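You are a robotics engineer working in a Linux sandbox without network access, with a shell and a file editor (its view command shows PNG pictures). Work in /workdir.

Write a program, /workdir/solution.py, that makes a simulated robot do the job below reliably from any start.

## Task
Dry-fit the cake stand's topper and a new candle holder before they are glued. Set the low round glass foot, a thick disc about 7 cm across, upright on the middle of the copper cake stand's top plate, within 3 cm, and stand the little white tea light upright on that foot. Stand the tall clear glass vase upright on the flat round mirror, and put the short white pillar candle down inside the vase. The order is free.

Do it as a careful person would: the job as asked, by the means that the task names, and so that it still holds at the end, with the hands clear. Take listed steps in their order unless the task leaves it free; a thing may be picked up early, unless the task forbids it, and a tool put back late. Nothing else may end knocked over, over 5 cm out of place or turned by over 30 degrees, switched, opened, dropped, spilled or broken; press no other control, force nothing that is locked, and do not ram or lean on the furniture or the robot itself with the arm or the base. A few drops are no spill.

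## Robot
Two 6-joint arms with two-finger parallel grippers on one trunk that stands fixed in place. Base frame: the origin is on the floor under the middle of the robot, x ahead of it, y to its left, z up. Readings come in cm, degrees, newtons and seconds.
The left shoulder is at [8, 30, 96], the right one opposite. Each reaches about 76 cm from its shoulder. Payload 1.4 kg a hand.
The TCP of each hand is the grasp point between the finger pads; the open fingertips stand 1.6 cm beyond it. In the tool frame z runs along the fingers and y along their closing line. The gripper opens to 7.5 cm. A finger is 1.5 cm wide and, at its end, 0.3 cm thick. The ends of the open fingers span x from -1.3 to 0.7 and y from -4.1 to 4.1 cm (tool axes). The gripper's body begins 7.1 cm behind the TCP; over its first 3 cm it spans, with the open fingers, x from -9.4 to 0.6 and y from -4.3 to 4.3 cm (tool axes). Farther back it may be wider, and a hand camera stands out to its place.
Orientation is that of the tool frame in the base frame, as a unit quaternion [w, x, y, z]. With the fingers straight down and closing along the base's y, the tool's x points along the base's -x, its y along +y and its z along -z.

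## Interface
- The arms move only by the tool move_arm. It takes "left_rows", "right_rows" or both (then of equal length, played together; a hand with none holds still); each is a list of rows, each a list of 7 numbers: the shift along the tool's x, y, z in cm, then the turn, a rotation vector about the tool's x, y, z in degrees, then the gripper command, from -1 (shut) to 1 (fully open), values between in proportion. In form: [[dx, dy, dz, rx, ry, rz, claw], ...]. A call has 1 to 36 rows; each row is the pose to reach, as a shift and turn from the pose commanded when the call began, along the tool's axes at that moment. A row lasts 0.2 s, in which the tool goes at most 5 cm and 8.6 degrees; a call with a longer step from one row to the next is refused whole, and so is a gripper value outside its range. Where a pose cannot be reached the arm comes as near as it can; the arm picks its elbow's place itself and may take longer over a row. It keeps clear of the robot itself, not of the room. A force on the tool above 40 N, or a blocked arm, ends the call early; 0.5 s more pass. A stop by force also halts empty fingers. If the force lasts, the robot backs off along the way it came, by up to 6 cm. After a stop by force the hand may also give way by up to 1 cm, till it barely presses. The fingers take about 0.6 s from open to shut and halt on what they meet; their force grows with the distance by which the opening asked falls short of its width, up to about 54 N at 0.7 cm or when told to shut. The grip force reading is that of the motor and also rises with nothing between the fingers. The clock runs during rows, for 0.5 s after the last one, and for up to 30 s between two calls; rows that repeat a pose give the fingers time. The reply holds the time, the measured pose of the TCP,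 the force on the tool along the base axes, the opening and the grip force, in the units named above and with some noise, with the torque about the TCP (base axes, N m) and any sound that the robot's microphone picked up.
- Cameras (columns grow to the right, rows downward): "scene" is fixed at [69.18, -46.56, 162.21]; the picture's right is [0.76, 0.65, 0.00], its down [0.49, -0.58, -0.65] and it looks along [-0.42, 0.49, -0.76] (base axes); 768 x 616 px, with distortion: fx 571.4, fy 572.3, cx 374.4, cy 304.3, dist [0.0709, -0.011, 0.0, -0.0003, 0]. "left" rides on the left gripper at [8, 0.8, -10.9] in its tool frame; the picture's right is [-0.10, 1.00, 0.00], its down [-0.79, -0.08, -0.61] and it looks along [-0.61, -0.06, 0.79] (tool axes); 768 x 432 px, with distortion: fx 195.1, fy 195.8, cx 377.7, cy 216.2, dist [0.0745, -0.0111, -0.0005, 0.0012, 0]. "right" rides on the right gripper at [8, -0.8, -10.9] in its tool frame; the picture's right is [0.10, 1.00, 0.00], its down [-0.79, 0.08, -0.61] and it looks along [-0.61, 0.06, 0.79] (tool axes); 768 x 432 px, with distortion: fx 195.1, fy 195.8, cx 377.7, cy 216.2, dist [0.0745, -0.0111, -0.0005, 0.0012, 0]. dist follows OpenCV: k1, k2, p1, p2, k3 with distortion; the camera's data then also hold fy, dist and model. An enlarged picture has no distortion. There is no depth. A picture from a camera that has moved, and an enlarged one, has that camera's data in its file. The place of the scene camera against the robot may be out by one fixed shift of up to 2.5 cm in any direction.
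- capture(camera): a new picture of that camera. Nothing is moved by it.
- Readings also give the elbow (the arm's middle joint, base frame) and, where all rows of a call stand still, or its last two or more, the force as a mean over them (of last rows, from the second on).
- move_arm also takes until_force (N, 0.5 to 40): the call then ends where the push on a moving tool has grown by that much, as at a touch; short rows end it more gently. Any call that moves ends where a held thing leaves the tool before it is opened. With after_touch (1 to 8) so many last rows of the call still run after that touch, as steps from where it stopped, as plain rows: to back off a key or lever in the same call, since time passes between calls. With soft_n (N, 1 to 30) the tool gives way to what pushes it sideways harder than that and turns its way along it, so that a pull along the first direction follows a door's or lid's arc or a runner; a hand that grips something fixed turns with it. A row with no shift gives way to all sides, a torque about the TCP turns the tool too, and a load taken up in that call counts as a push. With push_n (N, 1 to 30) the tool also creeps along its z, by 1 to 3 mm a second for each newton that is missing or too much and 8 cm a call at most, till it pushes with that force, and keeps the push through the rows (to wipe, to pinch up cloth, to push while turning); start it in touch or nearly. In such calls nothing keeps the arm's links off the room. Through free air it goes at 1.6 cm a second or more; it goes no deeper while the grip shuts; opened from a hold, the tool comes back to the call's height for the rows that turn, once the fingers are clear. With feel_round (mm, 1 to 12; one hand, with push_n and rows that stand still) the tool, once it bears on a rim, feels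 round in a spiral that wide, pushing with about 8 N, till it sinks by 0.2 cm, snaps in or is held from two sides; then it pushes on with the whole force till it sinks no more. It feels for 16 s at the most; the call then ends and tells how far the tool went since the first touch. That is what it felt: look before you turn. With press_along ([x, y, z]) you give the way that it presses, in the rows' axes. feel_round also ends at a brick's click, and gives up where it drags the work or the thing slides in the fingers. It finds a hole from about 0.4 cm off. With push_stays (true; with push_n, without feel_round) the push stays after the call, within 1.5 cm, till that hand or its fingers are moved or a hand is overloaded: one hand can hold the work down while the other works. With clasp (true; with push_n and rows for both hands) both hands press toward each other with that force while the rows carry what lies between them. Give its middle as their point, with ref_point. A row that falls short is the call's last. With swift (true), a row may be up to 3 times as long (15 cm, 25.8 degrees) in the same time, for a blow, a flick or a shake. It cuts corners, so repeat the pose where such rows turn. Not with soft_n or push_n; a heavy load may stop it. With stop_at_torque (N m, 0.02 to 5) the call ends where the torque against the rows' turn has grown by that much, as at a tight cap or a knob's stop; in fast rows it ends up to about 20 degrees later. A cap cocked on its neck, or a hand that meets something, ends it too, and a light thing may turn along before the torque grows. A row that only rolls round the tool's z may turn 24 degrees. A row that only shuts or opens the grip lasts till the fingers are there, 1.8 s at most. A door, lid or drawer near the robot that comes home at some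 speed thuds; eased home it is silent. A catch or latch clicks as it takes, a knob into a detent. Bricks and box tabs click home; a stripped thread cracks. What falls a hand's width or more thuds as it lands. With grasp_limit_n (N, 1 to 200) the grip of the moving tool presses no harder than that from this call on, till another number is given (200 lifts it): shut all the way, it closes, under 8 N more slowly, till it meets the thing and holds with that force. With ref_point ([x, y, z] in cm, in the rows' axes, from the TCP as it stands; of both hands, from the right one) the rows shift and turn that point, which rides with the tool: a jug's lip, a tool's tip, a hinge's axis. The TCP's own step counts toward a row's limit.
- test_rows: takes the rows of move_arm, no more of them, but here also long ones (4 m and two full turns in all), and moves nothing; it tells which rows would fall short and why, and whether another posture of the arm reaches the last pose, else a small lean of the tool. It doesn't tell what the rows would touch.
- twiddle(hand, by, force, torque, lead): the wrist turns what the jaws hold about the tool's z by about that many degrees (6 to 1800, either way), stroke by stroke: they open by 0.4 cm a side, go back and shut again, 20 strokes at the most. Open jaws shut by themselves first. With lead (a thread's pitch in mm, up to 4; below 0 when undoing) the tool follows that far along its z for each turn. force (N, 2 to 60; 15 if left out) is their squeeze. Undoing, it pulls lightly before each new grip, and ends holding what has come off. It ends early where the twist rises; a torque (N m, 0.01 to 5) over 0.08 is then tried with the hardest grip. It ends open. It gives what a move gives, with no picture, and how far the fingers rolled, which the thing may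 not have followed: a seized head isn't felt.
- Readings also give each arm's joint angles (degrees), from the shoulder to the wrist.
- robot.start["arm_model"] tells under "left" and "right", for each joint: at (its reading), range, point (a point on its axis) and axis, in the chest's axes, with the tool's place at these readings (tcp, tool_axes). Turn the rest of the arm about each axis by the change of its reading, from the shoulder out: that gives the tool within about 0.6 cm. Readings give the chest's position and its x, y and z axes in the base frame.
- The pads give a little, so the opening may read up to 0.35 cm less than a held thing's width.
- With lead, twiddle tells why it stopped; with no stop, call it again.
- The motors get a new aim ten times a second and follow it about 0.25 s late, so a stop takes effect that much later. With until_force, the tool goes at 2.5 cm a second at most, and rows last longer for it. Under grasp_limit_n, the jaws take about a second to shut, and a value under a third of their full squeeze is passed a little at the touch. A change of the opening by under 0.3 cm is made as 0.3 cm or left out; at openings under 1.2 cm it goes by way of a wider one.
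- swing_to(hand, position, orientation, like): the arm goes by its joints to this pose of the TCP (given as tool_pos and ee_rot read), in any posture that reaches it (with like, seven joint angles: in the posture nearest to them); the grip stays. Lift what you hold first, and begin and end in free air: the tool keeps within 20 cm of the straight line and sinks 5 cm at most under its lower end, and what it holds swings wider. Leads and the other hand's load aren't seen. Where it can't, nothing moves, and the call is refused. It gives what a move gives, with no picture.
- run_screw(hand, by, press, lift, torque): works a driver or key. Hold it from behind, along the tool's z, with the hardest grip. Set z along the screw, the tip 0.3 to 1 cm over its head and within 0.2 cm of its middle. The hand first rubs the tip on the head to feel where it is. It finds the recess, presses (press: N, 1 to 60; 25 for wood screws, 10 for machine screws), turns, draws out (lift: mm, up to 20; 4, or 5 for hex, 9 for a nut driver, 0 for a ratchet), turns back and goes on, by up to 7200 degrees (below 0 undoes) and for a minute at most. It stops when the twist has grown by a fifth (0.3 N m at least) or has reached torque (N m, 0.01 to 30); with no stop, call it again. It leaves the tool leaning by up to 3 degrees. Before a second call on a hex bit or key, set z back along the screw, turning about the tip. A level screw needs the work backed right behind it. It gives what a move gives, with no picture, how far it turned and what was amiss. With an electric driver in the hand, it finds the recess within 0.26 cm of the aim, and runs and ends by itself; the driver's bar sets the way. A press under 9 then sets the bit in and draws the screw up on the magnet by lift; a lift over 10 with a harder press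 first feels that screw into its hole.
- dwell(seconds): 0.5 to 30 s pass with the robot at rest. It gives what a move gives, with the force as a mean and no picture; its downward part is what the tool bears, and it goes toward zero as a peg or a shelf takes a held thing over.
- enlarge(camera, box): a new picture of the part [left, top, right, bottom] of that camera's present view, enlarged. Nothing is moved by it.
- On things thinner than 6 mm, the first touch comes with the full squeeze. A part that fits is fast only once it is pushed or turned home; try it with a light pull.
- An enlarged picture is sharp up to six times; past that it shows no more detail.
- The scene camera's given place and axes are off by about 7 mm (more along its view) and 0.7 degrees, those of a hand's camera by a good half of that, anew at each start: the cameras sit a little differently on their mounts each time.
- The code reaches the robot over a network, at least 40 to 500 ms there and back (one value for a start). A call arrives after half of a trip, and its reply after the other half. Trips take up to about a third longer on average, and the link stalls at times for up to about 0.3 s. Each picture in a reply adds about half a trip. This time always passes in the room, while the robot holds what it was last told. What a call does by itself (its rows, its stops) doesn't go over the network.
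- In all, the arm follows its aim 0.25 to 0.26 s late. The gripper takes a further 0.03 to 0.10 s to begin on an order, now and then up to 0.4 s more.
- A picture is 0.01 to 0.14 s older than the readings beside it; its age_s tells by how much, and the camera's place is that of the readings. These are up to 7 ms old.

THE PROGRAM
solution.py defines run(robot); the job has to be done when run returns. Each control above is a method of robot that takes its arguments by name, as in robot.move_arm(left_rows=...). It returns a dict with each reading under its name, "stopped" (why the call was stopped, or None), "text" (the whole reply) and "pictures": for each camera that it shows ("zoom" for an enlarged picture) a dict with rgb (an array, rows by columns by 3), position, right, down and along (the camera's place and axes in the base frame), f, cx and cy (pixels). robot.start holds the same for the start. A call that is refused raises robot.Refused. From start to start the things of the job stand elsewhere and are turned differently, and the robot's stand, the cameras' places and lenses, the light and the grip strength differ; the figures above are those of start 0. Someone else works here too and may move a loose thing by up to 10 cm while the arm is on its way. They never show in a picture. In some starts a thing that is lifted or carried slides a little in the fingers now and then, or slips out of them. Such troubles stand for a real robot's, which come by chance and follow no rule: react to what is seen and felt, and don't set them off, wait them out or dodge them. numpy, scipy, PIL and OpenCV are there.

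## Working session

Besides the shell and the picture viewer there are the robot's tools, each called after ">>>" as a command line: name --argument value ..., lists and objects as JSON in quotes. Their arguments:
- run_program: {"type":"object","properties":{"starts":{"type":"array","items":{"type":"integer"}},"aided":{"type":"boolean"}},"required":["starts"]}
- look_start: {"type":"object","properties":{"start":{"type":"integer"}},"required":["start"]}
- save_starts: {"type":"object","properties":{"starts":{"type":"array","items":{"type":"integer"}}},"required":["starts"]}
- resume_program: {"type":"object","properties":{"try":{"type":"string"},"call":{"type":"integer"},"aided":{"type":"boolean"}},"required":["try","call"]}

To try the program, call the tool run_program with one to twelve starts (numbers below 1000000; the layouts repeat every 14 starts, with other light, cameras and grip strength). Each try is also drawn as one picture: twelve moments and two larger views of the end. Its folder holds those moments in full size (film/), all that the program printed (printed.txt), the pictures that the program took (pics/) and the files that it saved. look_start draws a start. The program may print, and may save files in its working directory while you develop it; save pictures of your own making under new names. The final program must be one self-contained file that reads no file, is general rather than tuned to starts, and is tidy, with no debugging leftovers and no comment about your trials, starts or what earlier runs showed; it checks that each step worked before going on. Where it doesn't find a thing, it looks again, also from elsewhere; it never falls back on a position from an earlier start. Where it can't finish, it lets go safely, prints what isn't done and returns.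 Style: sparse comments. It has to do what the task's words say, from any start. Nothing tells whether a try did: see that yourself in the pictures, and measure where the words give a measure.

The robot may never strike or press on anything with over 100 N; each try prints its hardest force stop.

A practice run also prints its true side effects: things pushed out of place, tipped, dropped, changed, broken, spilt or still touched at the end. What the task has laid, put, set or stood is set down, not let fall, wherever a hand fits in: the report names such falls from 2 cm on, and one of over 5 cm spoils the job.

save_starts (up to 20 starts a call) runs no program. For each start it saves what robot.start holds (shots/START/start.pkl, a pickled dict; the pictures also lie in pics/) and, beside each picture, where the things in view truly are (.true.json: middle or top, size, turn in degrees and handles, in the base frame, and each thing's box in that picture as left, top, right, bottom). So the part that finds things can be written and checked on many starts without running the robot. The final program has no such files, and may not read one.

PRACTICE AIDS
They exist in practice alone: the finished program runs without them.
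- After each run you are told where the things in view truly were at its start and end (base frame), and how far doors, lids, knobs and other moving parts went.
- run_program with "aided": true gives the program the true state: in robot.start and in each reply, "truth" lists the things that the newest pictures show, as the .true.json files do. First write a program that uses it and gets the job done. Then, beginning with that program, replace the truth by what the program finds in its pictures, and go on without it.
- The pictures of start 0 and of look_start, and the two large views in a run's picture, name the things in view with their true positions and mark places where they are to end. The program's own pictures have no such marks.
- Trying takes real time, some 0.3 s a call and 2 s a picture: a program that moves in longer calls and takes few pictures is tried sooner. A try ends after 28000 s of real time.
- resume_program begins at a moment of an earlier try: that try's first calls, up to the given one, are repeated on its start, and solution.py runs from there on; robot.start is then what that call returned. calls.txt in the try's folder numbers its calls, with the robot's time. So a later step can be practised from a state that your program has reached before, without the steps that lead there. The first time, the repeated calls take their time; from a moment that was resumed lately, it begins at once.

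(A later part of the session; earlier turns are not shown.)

```bash
cd /workdir && cat m/f_plan.py m/e_arm.py
```

```text
from e_arm import *
# ---------------------------------------------------------------- choosing how to move a thing

HEADINGS = turn(Z, np.radians(np.arange(0, 360, 10)))
PATIENCE = 6                        # mishaps after which a thing is left alone


@dataclass
class Grip:
    """How the fingers meet a thing: a point of the tool is brought to a point of the thing."""
    on_tool: tuple
    on_thing: list                  # the choices
    best_pitch: float
    opening: float
    rise: float                     # how far above the grasp the hand comes and goes
    width: tuple = None             # least and most that the fingers read while they hold it
    force: float = 200
    hover: float = 2.8              # the room under the load: more than it can slide down in the fingers
    press: float = 0.0              # how far the fingertips are aimed beyond what they rest on

    def choices(self):
        """Tool poses in the thing's frame, and what each costs."""
        for point, pitch in itertools.product(self.on_thing, range(-10, 61, 5)):
            yield (shift(point) @ downward(0, np.radians(pitch)) @ shift(np.negative(self.on_tool)),
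                   ((pitch - self.best_pitch) / 15) ** 2)


GRIPS = {
    "vase": Grip((-1.2, 0, -1.2), [(0, 3.95, 17.7), (0, -3.95, 17.7)], 20, 3.4, 5.5, (0.15, 1.2), hover=4.2),
    "pillar candle": Grip((-0.2, 0, 1.3), [(0, 0, 7.9)], 25, OPEN, 4.2, (4.9, 6.1)),
    "glass foot": Grip((0.3, 0, 1.6), [(0, 0, 0.1)], 15, OPEN, 4.5, (6.5, 7.3), force=30, press=0.8),
    "tea light": Grip((0, 0, 1.3), [(0, 0, 0.9)], 15, 5.8, 4.5, (3.1, 4.1), force=20),
}
# Shut fingertips push a thing along x; the foot is pushed by its raised middle.
PUSHES = {
    "glass foot": Grip((0, 0, 1.6), [(-3, 0, 1.9)], 10, 0, 1.8, press=0.5),
    "tea light": Grip((0, 0, 1.6), [(-2.9, 0, 1)], 10, 0, 2.4),
}
PUSH_LEANS = grid(np.arange(-30, 46, 15), np.arange(-60, 61, 20)).reshape(-1, 2)
FINGER_SIDES = np.array([[0, 0, -1], [-0.7, 0, -0.7]])


@dataclass
class Move:
    cost: float
    thing: Thing
    arm: Arm = None
    grip: Grip = None
    grasp: np.ndarray = None        # the tool in the thing's frame
    push: np.ndarray = None         # the way, if the thing is only to be pushed along the table


def stance_costs(arm, tools, rise, opening, touched, held=None):
    """What it costs to stand at each tool pose and to rise from it; infinite where the arm can't."""
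    joints = arm.solve(shift(np.linspace(0, rise, 3)[:, None] * Z)[:, None] @ tools)
    reserve = np.degrees(arm.slack(joints).min(0))
    able = reserve > 1
    costs = np.full(len(tools), np.inf)
    if able.any():
        joints = joints[:, able]
        body, fingers = arm.bulk(joints, opening)
        gap = np.minimum(arm.room.gaps(body, [held]).min((0, 2)), arm.room.gaps(fingers, touched, table=False).min((0, 2)) + 0.5)
        stretch = (40 - np.degrees(joints[..., 2].min(0))).clip(0)
        costs[able] = (np.where(gap > 0.7, (4 - gap).clip(0) ** 2, np.inf) + ((8 - reserve[able]).clip(0) / 5) ** 2
                       + (stretch / 12) ** 2 + joints[0, :, 4] ** 2 + 0.5 * joints[0, :, 5] ** 2)
    return costs


def release_poses(support, grip, grasps):
    """Tool poses that let go of a thing on the support, and how far above them the thing clears its top."""
    seated = shift(support.top) @ grasps
    short = np.clip(support.place[2] + support.mouth - seated[..., 2, 3].min(), 0, None)
    return shift(short * Z) @ seated, support.height + grip.hover - support.seat - short


def best_release(arm, thing, support, grasp):
    """The cost of setting the thing on the support with this grasp, and the grasp turned to its best heading."""
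    grip, touched = GRIPS[thing.name], [thing, support, arm.room.goals.get(support)]
    costs = stance_costs(arm, *release_poses(support, grip, HEADINGS @ grasp), grip.opening, touched, thing)
    return costs.min(), HEADINGS[costs.argmin()] @ grasp


def best_move(arms, thing):
    grip, best = GRIPS[thing.name], Move(np.inf, thing)
    for arm, (grasp, cost) in itertools.product(arms, sorted(grip.choices(), key=lambda choice: choice[1])):
        cost += thing.mishaps * arm.random.uniform(0, 1.5)
        if cost < best.cost:
            costs = cost + stance_costs(arm, thing.pose @ HEADINGS @ grasp, grip.rise, grip.opening,
                                        [thing, *arm.room.beneath(thing)])
            if costs.min() < best.cost:
                costs += best_release(arm, thing, arm.room.goals[thing], grasp)[0]
            if costs.min() < best.cost:
                best = Move(costs.min(), thing, arm, grip, HEADINGS[costs.argmin()] @ grasp)
    return best


def best_push(arms, thing):
    """How to push a hemmed-in thing to where it can be gripped."""
    room, start, grip, best = arms[0].room, thing.pose, PUSHES[thing.name], Move(np.inf, thing)
    tips = (HEADINGS[:, None] @ downward(0, *np.radians(PUSH_LEANS.T)) @ shift(np.negative(grip.on_tool))).reshape(-1, 4, 4)
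    leaning = np.tile(norm((PUSH_LEANS - [grip.best_pitch, 0]) / 30) ** 2, len(HEADINGS))
    for length, heading in itertools.product((3.5, 6, 9, 12), HEADINGS[::2]):
        way, grasps = heading[:3, 0], shift(apply(heading, np.array(grip.on_thing[0]))) @ tips
        steps = shift(np.linspace(0, length, 4)[:, None] * way) @ start
        gaps = room.gaps(placed(steps, thing.spheres()), [thing], table=False).min(1)
        thing.pose = steps[-1]
        onward = length / 2 + best_move(arms, thing).cost if gaps.min() >= min(gaps[0], 1) else np.inf
        thing.pose = start
        sides = tips[:, :3, :3] @ FINGER_SIDES.T
        overhang = np.degrees(np.arctan2(way @ sides, Z @ sides)).max(1).clip(0)
        onward += leaning + np.where(overhang < 62, (overhang / 18) ** 2, np.inf)
        for arm in arms:
            costs = onward + thing.mishaps * arm.random.uniform(0, 1.5, len(tips))
            for step in steps:
                left = costs < best.cost
                if left.any():
                    costs[left] += stance_costs(arm, step @ grasps[left], grip.rise, 0, [thing, *room.beneath(thing)]) / 2
            if costs.min() < best.cost:
                best = Move(costs.min(), thing, arm, grip, grasps[costs.argmin()], length * way)
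    return best


def next_move(arms, room):
    """The first move of the order that leaves the hands the most room; things are pushed only where no order will do."""
    known = {}

    def cheapest(pushing):
        undone = tuple(room.undone())
        if (undone, pushing) not in known:
            options = []
            for thing in undone:
                support, pose = room.goals[thing], thing.pose
                if not (thing.missing or support.missing or support in undone) and thing.mishaps < PATIENCE:
                    move = best_move(arms, thing)
                    if pushing and not move.arm and thing.name in PUSHES:
                        move = best_push(arms, thing)
                    thing.pose = shift(support.top)
                    options.append((min(move.cost, 1000) + 0.99 * cheapest(pushing)[0], move))
                    thing.pose = pose
            known[undone, pushing] = min(options, key=lambda option: (not option[1].arm, option[0]), default=(0, None))
        return known[undone, pushing]

    return cheapest(pushing=cheapest(pushing=False)[0] > 500)[1]
from c_room import *
# ---------------------------------------------------------------- moving an arm

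FRICTION = np.radians([0.18, 0.48, 0.28, 0.18, 0.12, 0.18])
LIMIT_RESERVE = np.radians([20, 6, 8, 1.5, 7, 3.5])


def resample(path, shares, along=None):
    along = np.linspace(0, 1, len(path)) if along is None else along
    return np.stack([np.interp(shares, along, column) for column in path.T], -1)


def straight(start, goal, count):
    way = untwist(inv(start) @ goal) * np.linspace(0, 1, count)[:, None]
    return start @ shift(way[:, :3]) @ turn(way[:, 3:])


class Arm:
    """Joint angles here are the true ones: those read, plus an offset that the hand camera measures."""

    def __init__(self, robot, hand, room):
        self.robot, self.hand, self.room = robot, hand, room
        self.side = 1 if hand == "left" else -1
        self.base = np.add(robot.start["chest position"], [*robot.start["arm_model"][hand]["point"][0][:2], 0])
        self.reply = robot.start
        self.aim = self.read_pose()
        self.given_mount = inv(self.aim) @ given_pose(robot.start["pictures"][hand])
        self.mount = self.given_mount
        self.offset = self.usual_offset = np.zeros(6)
        self.sure = False
        self.lag, self.sense = np.zeros(6), np.zeros(6)
        self.opening = OPEN
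        self.grip = self.load = self.hold = None
        self.random = np.random.default_rng(0)

    def read(self, name):
        return self.reply[f"{self.hand}_{name}"]

    def read_pose(self):
        pose = shift(self.read("tool_pos"))
        pose[:3, :3] = Rotation.from_quat(np.roll(self.read("ee_rot"), -1)).as_matrix()
        return pose

    def tool(self, joints):
        return link_frames(self.base, joints)[-1]

    def solve(self, pose):
        return solve_joints(self.base, pose)

    def slack(self, joints):
        return slack(joints - self.offset)

    def reach(self, poses):
        """Joint angles for the poses; where one is out of reach, the fingers lean as little as will do."""
        joints = self.solve(poses[:, None] @ turn(Y, np.radians(sorted(range(-10, 11), key=abs))))
        return joints[np.arange(len(poses)), self.slack(joints).clip(None, -0.7 * LIMIT_RESERVE.min()).argmax(1)]

    @property
    def joints(self):
        return self.solve(self.read_pose()) + self.offset

    @property
    def pose(self):
        return self.tool(self.joints)

    def bulk(self, joints, opening=None):
        """The spheres of the arm without its fingers, and those of the fingers."""
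        frames = link_frames(self.base, joints)
        fingers = finger_spheres(self.read("grip_width") if opening is None else opening)
        return np.concatenate([placed(frames[k], part) for k, part in BULK.items()], -2), placed(frames[-1], fingers)

    def gaps(self, joints):
        carried = [placed(self.tool(joints) @ self.hold, self.load.spheres())] if self.load else []
        return self.room.gaps(np.concatenate([*self.bulk(joints), *carried], -2), ignore=[self.load])

    def send(self, aims, **options):
        steps = untwist(inv(self.aim) @ aims)
        rows = np.c_[steps[:, :3], np.degrees(steps[:, 3:]), np.full(len(steps), 2 * self.opening / OPEN - 1)]
        self.reply = self.robot.move_arm(**{f"{self.hand}_rows": rows.tolist()}, **options)
        self.aim = aims[-1]
        if self.reply["stopped"] or "out of reach" in self.reply["text"]:
            self.aim = self.read_pose()
            raise Trouble(f"the {self.hand} arm was stopped")

    def set_fingers(self, opening, force=200):
        self.opening = opening
        self.send(np.array([self.aim] * 2), grasp_limit_n=force)

    def follow(self, path):
        """Runs along a joint path, the slower the nearer to things, leading each joint by its friction."""
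        path = resample(path, np.linspace(0, 1, 200))
        pace = np.clip(self.gaps(path[1:]).min(-1) / 1.5, 1, 2.2 if self.load else 3.5)
        aims = [self.solve(self.aim)]
        for before, after in zip(path, path[1:]):
            self.sense = np.clip(self.sense + (after - before) / np.radians(0.2), -1, 1)
            aims.append(after - self.offset + self.lag + self.sense * FRICTION)
        aims = np.clip(aims, LOWEST - LIMIT_RESERVE, HIGHEST + LIMIT_RESERVE)
        poses = self.tool(aims)
        steps = untwist(inv(poses[:-1]) @ poses[1:])
        along = np.cumsum([0, *np.maximum(norm(steps[:, :3]) / pace, norm(steps[:, 3:]) / np.radians(6)) + 1e-9])
        speeds = np.array([1.0] if along[-1] < 0.5 else [0.25, 0.6, *np.ones(int(along[-1])), 0.6, 0.3, 0.1])
        poses = self.tool(resample(aims, np.cumsum(speeds) / speeds.sum() * along[-1], along))
        for part in np.array_split(poses, (len(poses) + 35) // 36):
            self.send(part)

    def glide(self, goal):
        """Moves the tool in a straight line."""
        path = self.reach(straight(self.pose, goal, 12))
        if self.slack(path[-1]) < -LIMIT_RESERVE.min():
            raise Trouble(f"the {self.hand} arm cannot reach that far")
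        self.follow(path)

    def settle(self, goal, within=0.25, tries=3):
        """Works off what the tool trails behind a goal in free air."""
        weights = np.array([1, 1, 1, 10, 10, 10])
        for _ in range(tries):
            now, pose = self.joints, self.pose
            error = untwist(inv(pose) @ goal) * weights
            if norm(error) < within:
                break
            if norm(error) > 6:
                raise Trouble(f"the {self.hand} arm has not arrived")
            effect = untwist(inv(pose) @ self.tool(now + 1e-3 * np.eye(6))) * weights * 1e3
            step = np.linalg.solve(effect @ effect.T + 12 * np.eye(6), effect @ error)
            self.lag = self.solve(self.aim) - (now - self.offset) - self.sense * FRICTION
            self.follow(np.array([now, now + 0.9 * step]))

    def route(self, goal):
        """A short joint path, found by bending the straight one, clear of the room and of the first joint's axis."""
        knots = np.linspace(self.joints, goal, 5)
        blend = resample(np.eye(5), np.linspace(0, 1, 33))
        bends = np.array([[0, 0.7, 1, 0.7, 0], [0, 1, 0.4, 0, 0], [0, 0, 0.4, 1, 0]]).T
        for spread, count in ((0, 1), (0.3, 120), (0.2, 60), (0.1, 60), (0.05, 60)):
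            noise = self.random.normal(0, spread, (count, 3, 6)) * [0.5, 1, 1, 1, 0.5, 0.5]
            noise[0] = 0
            tries = knots + bends @ noise
            tries[:, 1:-1] = tries[:, 1:-1].clip(LOWEST + self.offset + 0.03, HIGHEST + self.offset - 0.03)
            paths = blend @ tries
            tools = self.tool(paths)
            gaps = np.minimum(self.gaps(paths).min(-1), norm((apply(tools, -WRIST_TO_TCP[None])[..., 0, :] - self.base)[..., :2]) - 10)
            steps = norm(np.diff(tools[..., :3, 3], axis=1)) + 10 * norm(np.diff(paths, axis=1))
            strain = 3 * (3.5 - gaps).clip(0) ** 2
            if self.load:
                strain += 10 * (1 - (tools @ self.hold)[..., 2, 2])
            best = np.argmin((steps * (1 + strain[:, 1:] + strain[:, :-1])).sum(1))
            knots, gaps = tries[best], gaps[best]
            if not spread and gaps.min() > min(3, gaps[0] - 0.05, gaps[-1] - 0.05):
                break
        if gaps.min() < min(1.5, gaps[0] - 0.3, gaps[-1] - 0.3):
            raise Trouble(f"there is no free way for the {self.hand} arm")
        return knots

    def travel(self, goal):
        if not self.load:
            self.lag, self.offset = np.zeros(6), self.usual_offset
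        if norm(self.solve(goal) - self.joints) > 0.04:
            self.follow(self.route(self.solve(goal)))

    def withdraw(self):
        """Lifts the hand out of a close spot, as far as that gains room and the arm reaches."""
        path = self.reach(shift(np.linspace(0, 14, 29)[:, None] * Z) @ self.pose)
        gaps = self.gaps(path)
        free = (gaps > gaps[0].clip(None, 0.5) - 0.1).all(1) & (self.slack(path) > -LIMIT_RESERVE.min())
        last = np.where(np.logical_and.accumulate(free), gaps.min(1).clip(None, 3), -np.inf).argmax()
        if last:
            self.follow(path[:last + 1])

    def rise(self):
        """Lifts the hand over everything: aside as little as needed, then straight up."""
        now, ways = self.pose, []
        heading = np.arctan2(*(now[:2, 3] - self.base[:2])[::-1])
        for step, pitch in itertools.product(grid(np.arange(-6, 1, 1.5), np.arange(-6, 9.1, 1.5), [0]).reshape(-1, 3),
                                             np.radians([15, 22, 30])):
            aside = shift(step) @ now
            top = shift([*aside[:2, 3], 107]) @ downward(heading, pitch)
            path = self.solve(np.concatenate([straight(now, aside, 4), straight(aside, top, 10)]))
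            if self.slack(path[4:]).min() > 0:
                gaps = self.gaps(path)
                strain = 3 * ((2.5 - gaps[4:]).clip(0) ** 2).max(1).sum() + 30 * (gaps[0].clip(None, 1.5) - gaps[1:4]).clip(0).max()
                ways.append((norm(step) + 5 * pitch + strain, path))
        if not ways:
            raise Trouble(f"the {self.hand} hand cannot be lifted")
        path = min(ways, key=lambda way: way[0])[1]
        self.follow(path[:4])
        self.follow(path[4:])

    def outlook(self, swing, reach=34, height=107, pitch=20, spin=0):
        """A pose above everything; swing counts in degrees toward the other arm."""
        heading = -self.side * np.radians(swing)
        place = [self.base[0] + reach * np.cos(heading), self.base[1] + reach * np.sin(heading), height]
        return shift(place) @ downward(heading, np.radians(pitch)) @ turn(Z, np.radians(spin))

    def park(self):
        self.travel(self.outlook(-50, reach=26))
```

```bash
cd /workdir && cat m/a_geom.py m/b_kin.py m/c_room.py m/d_view.py
```

```text
"""Sets the glass foot and the tea light on the cake stand, and the vase with the candle on the mirror."""
import itertools
from dataclasses import dataclass

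import cv2
import numpy as np
from scipy import ndimage
from scipy.optimize import least_squares
from scipy.spatial.transform import Rotation

TABLE = 76.0
HANDS = ("right", "left")
X, Y, Z = np.eye(3)


class Trouble(Exception):
    """A step did not work."""


# ---------------------------------------------------------------- geometry (cm, radians, 4 x 4 poses)

def shift(by):
    by = np.asarray(by, float)
    pose = np.tile(np.eye(4), by.shape[:-1] + (1, 1))
    pose[..., :3, 3] = by
    return pose


def turn(axis, angle=1.0):
    vector = np.asarray(angle, float)[..., None] * axis
    pose = np.tile(np.eye(4), vector.shape[:-1] + (1, 1))
    pose[..., :3, :3] = Rotation.from_rotvec(vector.reshape(-1, 3)).as_matrix().reshape(pose[..., :3, :3].shape)
    return pose


def twist(six):
    return shift(six[:3]) @ turn(six[3:])


def untwist(pose):
    return np.concatenate([pose[..., :3, 3], Rotation.from_matrix(pose[..., :3, :3]).as_rotvec()], -1)


def inv(pose):
    return np.linalg.inv(pose)


def apply(pose, points):
    return points @ pose[..., :3, :3].swapaxes(-1, -2) + pose[..., :3, 3].reshape(pose.shape[:-2] + (1,) * (pose.ndim > 2) + (3,))


def norm(vectors):
    return np.linalg.norm(vectors, axis=-1)


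def grid(*axes):
    return np.stack(np.meshgrid(*axes, indexing="ij"), -1)


def downward(heading, pitch, roll=0.0):
    """Tool orientation: fingers down, leaning by pitch toward the heading and by roll along the closing line."""
    return turn(Z, heading) @ turn(X, roll) @ turn(Y, np.pi - np.asarray(pitch))


def given_pose(picture):
    pose = shift(picture["position"])
    pose[:3, :3] = Rotation.from_matrix(np.array([picture[axis] for axis in ("right", "down", "along")]).T).as_matrix()
    return pose
from a_geom import *
# ---------------------------------------------------------------- the arm's kinematics and bulk

LINK_STEPS = np.array([[0, 0, 0], [2, 0, 0], [0, 0, 26.4], [-6, 0, 24.5], [0, 0, 7.41], [0, 0, 0]])
LINK_AXES = np.array([Z, Y, Y, Y, X, Z])
WRIST_TO_TCP = np.array([4.4, 0, 16.62])
LOWEST = np.radians([-100, -60, 24, -86, -80, -114])
HIGHEST = np.radians([100, 110, 160, 86, 80, 114])
OPEN = 7.5


def link_frames(base, joints):
    """The frames of the six links, then of the TCP."""
    frames = [shift(base)]
    for k, (step, axis) in enumerate(zip(LINK_STEPS, LINK_AXES)):
        frames.append(frames[-1] @ shift(step) @ turn(axis, joints[..., k]))
    return frames[1:] + [frames[-1] @ shift(WRIST_TO_TCP)]


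def solve_joints(base, pose):
    """Joint angles for TCP poses, elbow up; a pose out of reach gives angles beyond the limits."""
    wrist = pose[..., :3, 3] - pose[..., :3, :3] @ WRIST_TO_TCP - base
    swing = np.arctan2(wrist[..., 1], wrist[..., 0])
    m = turn(Z, -swing) @ pose
    slope = np.arctan2(m[..., 0, 2], m[..., 2, 2]) % (2 * np.pi)
    out = norm(wrist[..., :2]) - LINK_STEPS[1, 0] - LINK_STEPS[4, 2] * np.sin(slope)
    up = wrist[..., 2] - LINK_STEPS[4, 2] * np.cos(slope)
    upper, fore = norm(LINK_STEPS[2:4])
    bend = np.arccos(np.clip((out ** 2 + up ** 2 - upper ** 2 - fore ** 2) / (2 * upper * fore), -1, 1))
    shoulder = np.arctan2(out, up) - np.arctan2(fore * np.sin(bend), upper + fore * np.cos(bend))
    elbow = bend - np.arctan2(LINK_STEPS[3, 0], LINK_STEPS[3, 2])
    return np.stack([swing, shoulder, elbow, slope - shoulder - elbow,
                     -np.arcsin(m[..., 1, 2].clip(-1, 1)), np.arctan2(m[..., 1, 0], m[..., 1, 1])], -1)


def slack(joints):
    """How far the joints stay from their nearest limit."""
    return np.minimum(joints - LOWEST, HIGHEST - joints).min(-1)


# Spheres (x, y, z, radius) in the frames of link_frames.
BULK = {
    1: np.linspace([0, 0, 9, 4.2], [0, 0, 26.4, 4.2], 5),
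    2: np.vstack([np.linspace([-5.5, 0, 4, 3.8], [-6, 0, 24.5, 3.8], 7), [-2, 0, 2, 4.5]]),
    3: np.array([[0, 0, 3.5, 3.8], [-3.5, 0, 7.4, 3.4], [-7, 0, 7.4, 3.4]]),
    6: np.vstack([[[x, y, -8.2, 1.9] for x in (-0.9, -4.4, -7.9) for y in (-2.8, 0, 2.8)],
                  [[-4.4, 0, -11.8, 3.3], [-8.2, 0, -10.3, 1.9], [-4.4, 0, -16, 3.5], [8.9, 0, -12.1, 2.4]],
                  np.linspace([0, 0, -12.3, 1.2], [6, 0, -12.3, 1.2], 4)]),
}
FINGER = np.vstack([[[0.1, 0.15, 1.2, 0.5], [0, 0.3, 0.1, 0.7], [-1.2, 0.3, 0, 0.6], [-0.1, 0.4, -1.4, 0.85],
                     [-2.2, 0.4, -1.4, 0.85]],
                    np.linspace([-0.2, 0.7, -3.1, 1], [-4.2, 0.7, -3.1, 1], 3),
                    np.linspace([-0.4, 1, -4.8, 1.2], [-6.2, 1, -4.8, 1.2], 3),
                    np.linspace([0, 1.8, -6.5, 0.9], [-8.7, 1.8, -6.5, 0.9], 6)])


def finger_spheres(opening):
    finger = FINGER + [0, opening / 2, 0, 0]
    return np.vstack([finger, finger * [1, -1, 1, 1]])


def placed(frame, spheres):
    centres = apply(frame, spheres[:, :3])
    return np.concatenate([centres, np.broadcast_to(spheres[:, 3:], centres.shape[:-1] + (1,))], -1)
from b_kin import *
# ---------------------------------------------------------------- the things and the room

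@dataclass(eq=False)
class Thing:
    """A round thing; its frame lies in the middle of its underside."""
    name: str
    bulk: list                      # cylinders: radius, bottom, top
    outline: list                   # convex pieces: how much greyer than the table, and (radius, height) pairs
    least: float                    # the likeness from which it counts as seen
    seat: float = 0.0               # height of the surface that another thing stands on
    play: float = 0.0               # how far from its middle that thing may stand
    mouth: float = 0.0              # how low the TCP can go over it
    rough: float = 0.0              # how far its true outline strays from the round one
    pose: np.ndarray = None
    missing: bool = True
    mishaps: int = 0

    @property
    def radius(self):
        return max(part[0] for part in self.bulk)

    @property
    def height(self):
        return self.bulk[-1][2]

    @property
    def place(self):
        return self.pose[:3, 3]

    @property
    def top(self):
        return self.place + self.seat * Z

    def stands_on(self, other):
        if self.missing or other.missing:
            return False
        off = self.place - other.top
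        return norm(off[:2]) < other.play and abs(off[2]) < 1

    def box(self, margin):
        side = self.radius + margin
        return apply(self.pose, grid([-side, side], [-side, side], [-1, self.height + 1]).reshape(-1, 3))

    def spheres(self):
        """Small spheres that line the thing from within."""
        rings = []
        for radius, bottom, top in self.bulk:
            size = min(0.8, (top - bottom) / 2)
            for z in np.linspace(bottom + size, top - size, int((top - bottom) / 4) + 1):
                rings.append(np.c_[circle(radius - size, z, 8), np.full(8, size)])
        return np.vstack(rings)


def circle(radius, z, count):
    angles = np.arange(count) * 2 * np.pi / count
    return np.stack([radius * np.cos(angles), radius * np.sin(angles), np.full(count, z)], -1)


def cylinder_gap(spheres, x, y, radius, bottom, top):
    side = np.hypot(spheres[..., 0] - x, spheres[..., 1] - y) - radius
    end = np.maximum(bottom - spheres[..., 2], spheres[..., 2] - top)
    return np.hypot(side.clip(0), end.clip(0)) + np.maximum(side, end).clip(None, 0) - spheres[..., 3]


class Room:
    """The things of the job, and the tall ones that stand in its way."""

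    def __init__(self):
        self.stand = Thing("cake stand", [(4.4, 0, 21), (10.2, 9.5, 11.4), (8.1, 21, 22.9)],
                           [(-0.3, [(7.85, 22.7)]), (-0.3, [(9.95, 10.9)])], 0.13, seat=21.6, play=2.7, rough=0.3)
        self.mirror = Thing("mirror", [(6.35, 0, 0.3)], [(1, [(6.35, 0.3)])], 0.33, seat=0.3, play=2)
        self.vase = Thing("vase", [(4.1, 0, 18)], [(1, [(4.05, 0.1), (4.05, 18)]), (0, [(4, 0.1)]), (0, [(3.95, 18)])],
                          0.17, seat=0.9, play=1.8, mouth=18.5)
        self.candle = Thing("pillar candle", [(2.9, 0, 9.4)],
                            [(1, [(2.8, 0.1), (2.8, 9.1)]), (1, [(2.82, 9.1)]), (0.5, [(2.05, 8.45)])], 0.21)
        self.foot = Thing("glass foot", [(3.6, 0, 1.7), (2.2, 1.7, 2.45)],
                          [(1, [(3.6, 0.25), (2.95, 1.8), (2.1, 2.5)]), (0, [(3.62, 0.06)])], 0.21, seat=2.45, play=1.5)
        self.light = Thing("tea light", [(1.9, 0, 1.7), (0.5, 1.7, 3.6)],
                           [(0.5, [(1.85, 0.15), (1.85, 1.7)]), (1, [(1.85, 1.7)]), (0.5, [(1.62, 1.7)])], 0.27)
        holders = [Thing("candle holder", [(4.4, 0, top)], [(-1, [(3.95, top)]), (0.5, [(4.25, top - 10.7), (4.25, top)])], 0.15)
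                   for top in (19.6, 23.6)]
        spool = Thing("ribbon spool", [(4.8, 0, 5.9)], [(-0.5, [(4.7, 5.8)]), (-0.5, [(1.25, 5.8)]), (0.5, [(4.75, 0.1)])], 0.18)
        self.needed = [self.stand, self.mirror, self.vase, self.candle, self.foot, self.light]
        self.things = [*holders, spool, *self.needed]
        self.goals = {self.vase: self.mirror, self.candle: self.vase, self.foot: self.stand, self.light: self.foot}
        self.stacks = [(self.stand, self.foot, self.light), (self.mirror, self.vase, self.candle)]

    def stack_of(self, thing):
        return next((stack for stack in self.stacks if thing in stack), (thing,))

    def beneath(self, thing):
        """What a thing may touch where it stands."""
        return [self.mirror, *([self.stand] if thing.place[2] > TABLE + 20 else [])]

    def undone(self):
        return [thing for thing, support in self.goals.items() if not thing.stands_on(support)]

    def gaps(self, spheres, ignore=(), table=True):
        """How far spheres stay from the trunk, the table and the things."""
        x, z, size = spheres[..., 0], spheres[..., 2], spheres[..., 3]
        gap = np.minimum(np.maximum(x - 14, z - 89.5) - size, cylinder_gap(spheres, 0, 0, 6, 0, 200))
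        if table:
            gap = np.minimum(gap, z - TABLE - size)
        for thing in self.things:
            if thing.pose is not None and thing not in ignore:
                px, py, pz = thing.place
                for radius, bottom, top in thing.bulk:
                    gap = np.minimum(gap, cylinder_gap(spheres, px, py, radius, pz + bottom, pz + top))
        return gap
from c_room import *
# ---------------------------------------------------------------- pictures

MAP_SIZE = (320, 240)


class View:
    """A picture with the pose of its camera, and with what hides parts of it."""

    def __init__(self, picture, pose, cover=(), filled=1):
        self.rgb, self.pose, self.cover, self.filled = picture["rgb"], pose, cover, filled
        self.focal = np.array([picture["f"], picture.get("fy", picture["f"])])
        self.centre = np.array([picture["cx"], picture["cy"]])
        self.dist = np.array(picture.get("dist", np.zeros(5)))
        self.size = np.array(self.rgb.shape[1::-1])
        self.layers = {}

    @property
    def eye(self):
        return self.pose[:3, 3]

    def seen_from(self, other):
        """The same picture with the pose and the cover of another view."""
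        self.pose, self.cover, self.layers = other.pose, other.cover, {}
        return self

    def project(self, points):
        local = (points - self.eye) @ self.pose[:3, :3]
        flat = local[..., :2] / local[..., 2:].clip(1e-3)
        if self.dist.any():
            k1, k2, p1, p2, _ = self.dist
            r2 = (flat ** 2).sum(-1, keepdims=True).clip(0, 5)
            flat = flat * (1 + r2 * (k1 + k2 * r2) + 2 * (flat @ [[p2], [p1]]).clip(-0.1, 0.1)) + r2 * [p2, p1]
        return flat * self.focal + self.centre

    def rays(self, points):
        local = (points - self.eye) @ self.pose[:3, :3]
        return local / norm(local)[..., None]

    def sample(self, image, pixels, outside=0.0):
        flat = pixels.reshape(-1, 2).clip(-9, 30000).astype(np.float32)
        rows = np.pad(flat, ((0, -len(flat) % 1000), (0, 0))).reshape(-1, 1000, 2)
        values = cv2.remap(image, rows, None, cv2.INTER_LINEAR, borderValue=[outside] * 4)
        return values.reshape(-1, *image.shape[2:])[:len(flat)].reshape(pixels.shape[:-1] + image.shape[2:])

    def clear(self):
        """A small map of the picture: 1 where it shows the room, 0 where something covers it."""
        if "clear" not in self.layers:
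            pixels = (grid(*(np.linspace(0, 1, n) for n in MAP_SIZE[::-1]))[..., ::-1] * (self.size - 1)).reshape(-1, 1, 2)
            matrix = np.c_[np.r_[np.diag(self.focal), [[0, 0]]], [*self.centre, 1]]
            rays = np.c_[cv2.undistortPoints(pixels, matrix, self.dist)[:, 0], np.ones(len(pixels))]
            rays = rays / norm(rays)[:, None] @ self.pose[:3, :3].T
            free = np.ones(len(rays), np.float32)
            for *centre, radius in self.cover:
                span = norm(centre - self.eye)
                if span > 1.5 * radius:
                    free[rays @ (centre - self.eye) > np.sqrt(span ** 2 - radius ** 2)] = 0
            self.layers["clear"] = free.reshape(MAP_SIZE[::-1]) * self.filled
        return self.layers["clear"]

    def clearness(self, pixels):
        return self.sample(self.clear(), pixels * (np.array(MAP_SIZE) - 1) / (self.size - 1))

    def shows(self, points):
        return self.clearness(self.project(points)) > 0.9

    def light(self):
        return np.log(self.rgb.astype(np.float32) + 10)

    def edges(self, blur, pixels):
        """At each pixel: the doubled angle of an edge times its saturated strength, then the way it gets greyer."""
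        blur = 2 ** (np.round(2 * np.log2(np.clip(blur, 1, 40))) / 2)
        size = tuple(self.size // max(1, int(blur / 2.5)))
        scale = size / self.size
        if blur not in self.layers:
            wide, fine = blur * scale[0], max(1.0, 0.4 * blur * scale[0])
            pair = self.light() @ np.float32([[0.3, -1], [0.4, 0], [0.3, 1]])
            pair = cv2.GaussianBlur(cv2.resize(pair, size, interpolation=cv2.INTER_AREA), (0, 0), fine)
            gx, gy = (cv2.Sobel(pair, -1, *order, scale=fine / 8) for order in ((1, 0), (0, 1)))
            power = gx ** 2 + gy ** 2 + np.float32([0.008, 0.005]) ** 2
            lines = np.dstack([gx[..., 0] ** 2 - gy[..., 0] ** 2, 2 * gx[..., 0] * gy[..., 0]]) / power[..., :1]
            greyer = np.dstack([gx[..., 1], gy[..., 1]]) / np.sqrt(power[..., 1:])
            field = np.dstack([lines, greyer]) * cv2.resize(self.clear(), size)[..., None]
            field = cv2.GaussianBlur(field, (0, 0), 0.6 * wide) - cv2.blur(field, (int(4 * wide) * 2 + 1,) * 2)
            self.layers[blur] = (100 * field + 128.5).clip(0, 255).astype(np.uint8)
        return (self.sample(self.layers[blur], (pixels + 0.5) * scale - 0.5, 128) - np.float32(128)) / 100

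    def support(self, points, steps, outer, leeway):
        """How well the picture bears out short strokes in space, 1 at best, and what share of them it shows.

        A stroke marked as outer has a thing to its left (in the picture) that is greyer than the table.
        """
        pixels = self.project(points)
        stroke = self.project(points + 0.1 * steps) - pixels
        length = norm(stroke) + 1e-9
        tx, ty = stroke[..., 0] / length, stroke[..., 1] / length
        field = self.edges(leeway * self.focal[0] / np.median(norm(points - self.eye)), pixels)
        fit = field[..., 0] * (ty ** 2 - tx ** 2) - 2 * field[..., 1] * tx * ty
        fit = fit + outer * (field[..., 2] * ty - field[..., 3] * tx)
        length /= length.sum(-1, keepdims=True)
        return (fit * length).sum(-1), (self.clearness(pixels) * length).sum(-1)


def climb(score, spread, leeways, count=300):
    """The parameters near zero with the best score(parameters, leeway), by ever closer random tries."""
    random, best = np.random.default_rng(0), np.zeros(len(spread))
    for leeway in leeways:
        for closer in (1, 0.5, 0.25):
            tries = best + random.normal(0, closer * leeway / leeways[0], (count, len(spread))) * spread
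            tries[0] = best
            scores = score(tries, leeway) - 0.003 * ((tries / spread) ** 2).sum(1)
            best = tries[scores.argmax()]
    return best


def enlarged(robot, camera, view, points, zoom=6):
    """One sharp picture of the part of a view that holds the points, stitched from enlargements of at least that zoom."""
    pixels = view.project(points)
    low, high = pixels.min(0).clip(0, view.size), pixels.max(0).clip(0, view.size)
    if (high - low).min() < 8:
        return view
    counts = np.ceil((high - low) * zoom / view.size).astype(int)
    step = (high - low) / counts
    half = 0.53 * view.size * max(1 / 6, (step / view.size).max())
    tiles = []
    for index in np.ndindex(*counts):
        middle = np.clip(low + (np.array(index) + 0.5) * step, half.clip(0, view.size / 2),
                         (view.size - half).clip(view.size / 2))
        box = np.r_[(middle - half).clip(0), (middle + half).clip(0, view.size)]
        tiles.append(robot.enlarge(camera=camera, box=box.round().astype(int).tolist())["pictures"]["zoom"])
    focal = tiles[0]["f"]
    spans = np.array([(np.array([[0, 0], tile["rgb"].shape[1::-1]]) - [tile["cx"], tile["cy"]]) * focal / tile["f"]
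                      for tile in tiles])
    corner = spans[:, 0].min(0)
    size = tuple(np.round(spans[:, 1].max(0) - corner).astype(int))
    total, weight = np.zeros(size[::-1] + (3,), np.float32), np.zeros(size[::-1], np.float32)
    for tile, span in zip(tiles, spans):
        warp = np.c_[np.eye(2) * focal / tile["f"], span[0] - corner]
        inside = ndimage.distance_transform_cdt(np.pad(np.ones(tile["rgb"].shape[:2]), 1))[1:-1, 1:-1]
        inside = cv2.warpAffine(inside.astype(np.float32), warp, size)
        total += cv2.warpAffine(tile["rgb"], warp, size, borderMode=cv2.BORDER_REPLICATE) * inside[..., None]
        weight += inside
    picture = {"rgb": (total / (weight[..., None] + 1e-6)).round().astype(np.uint8),
               "f": focal, "cx": -corner[0], "cy": -corner[1]}
    return View(picture, view.pose, view.cover, cv2.erode(cv2.resize(weight, MAP_SIZE), None) > 0)
```

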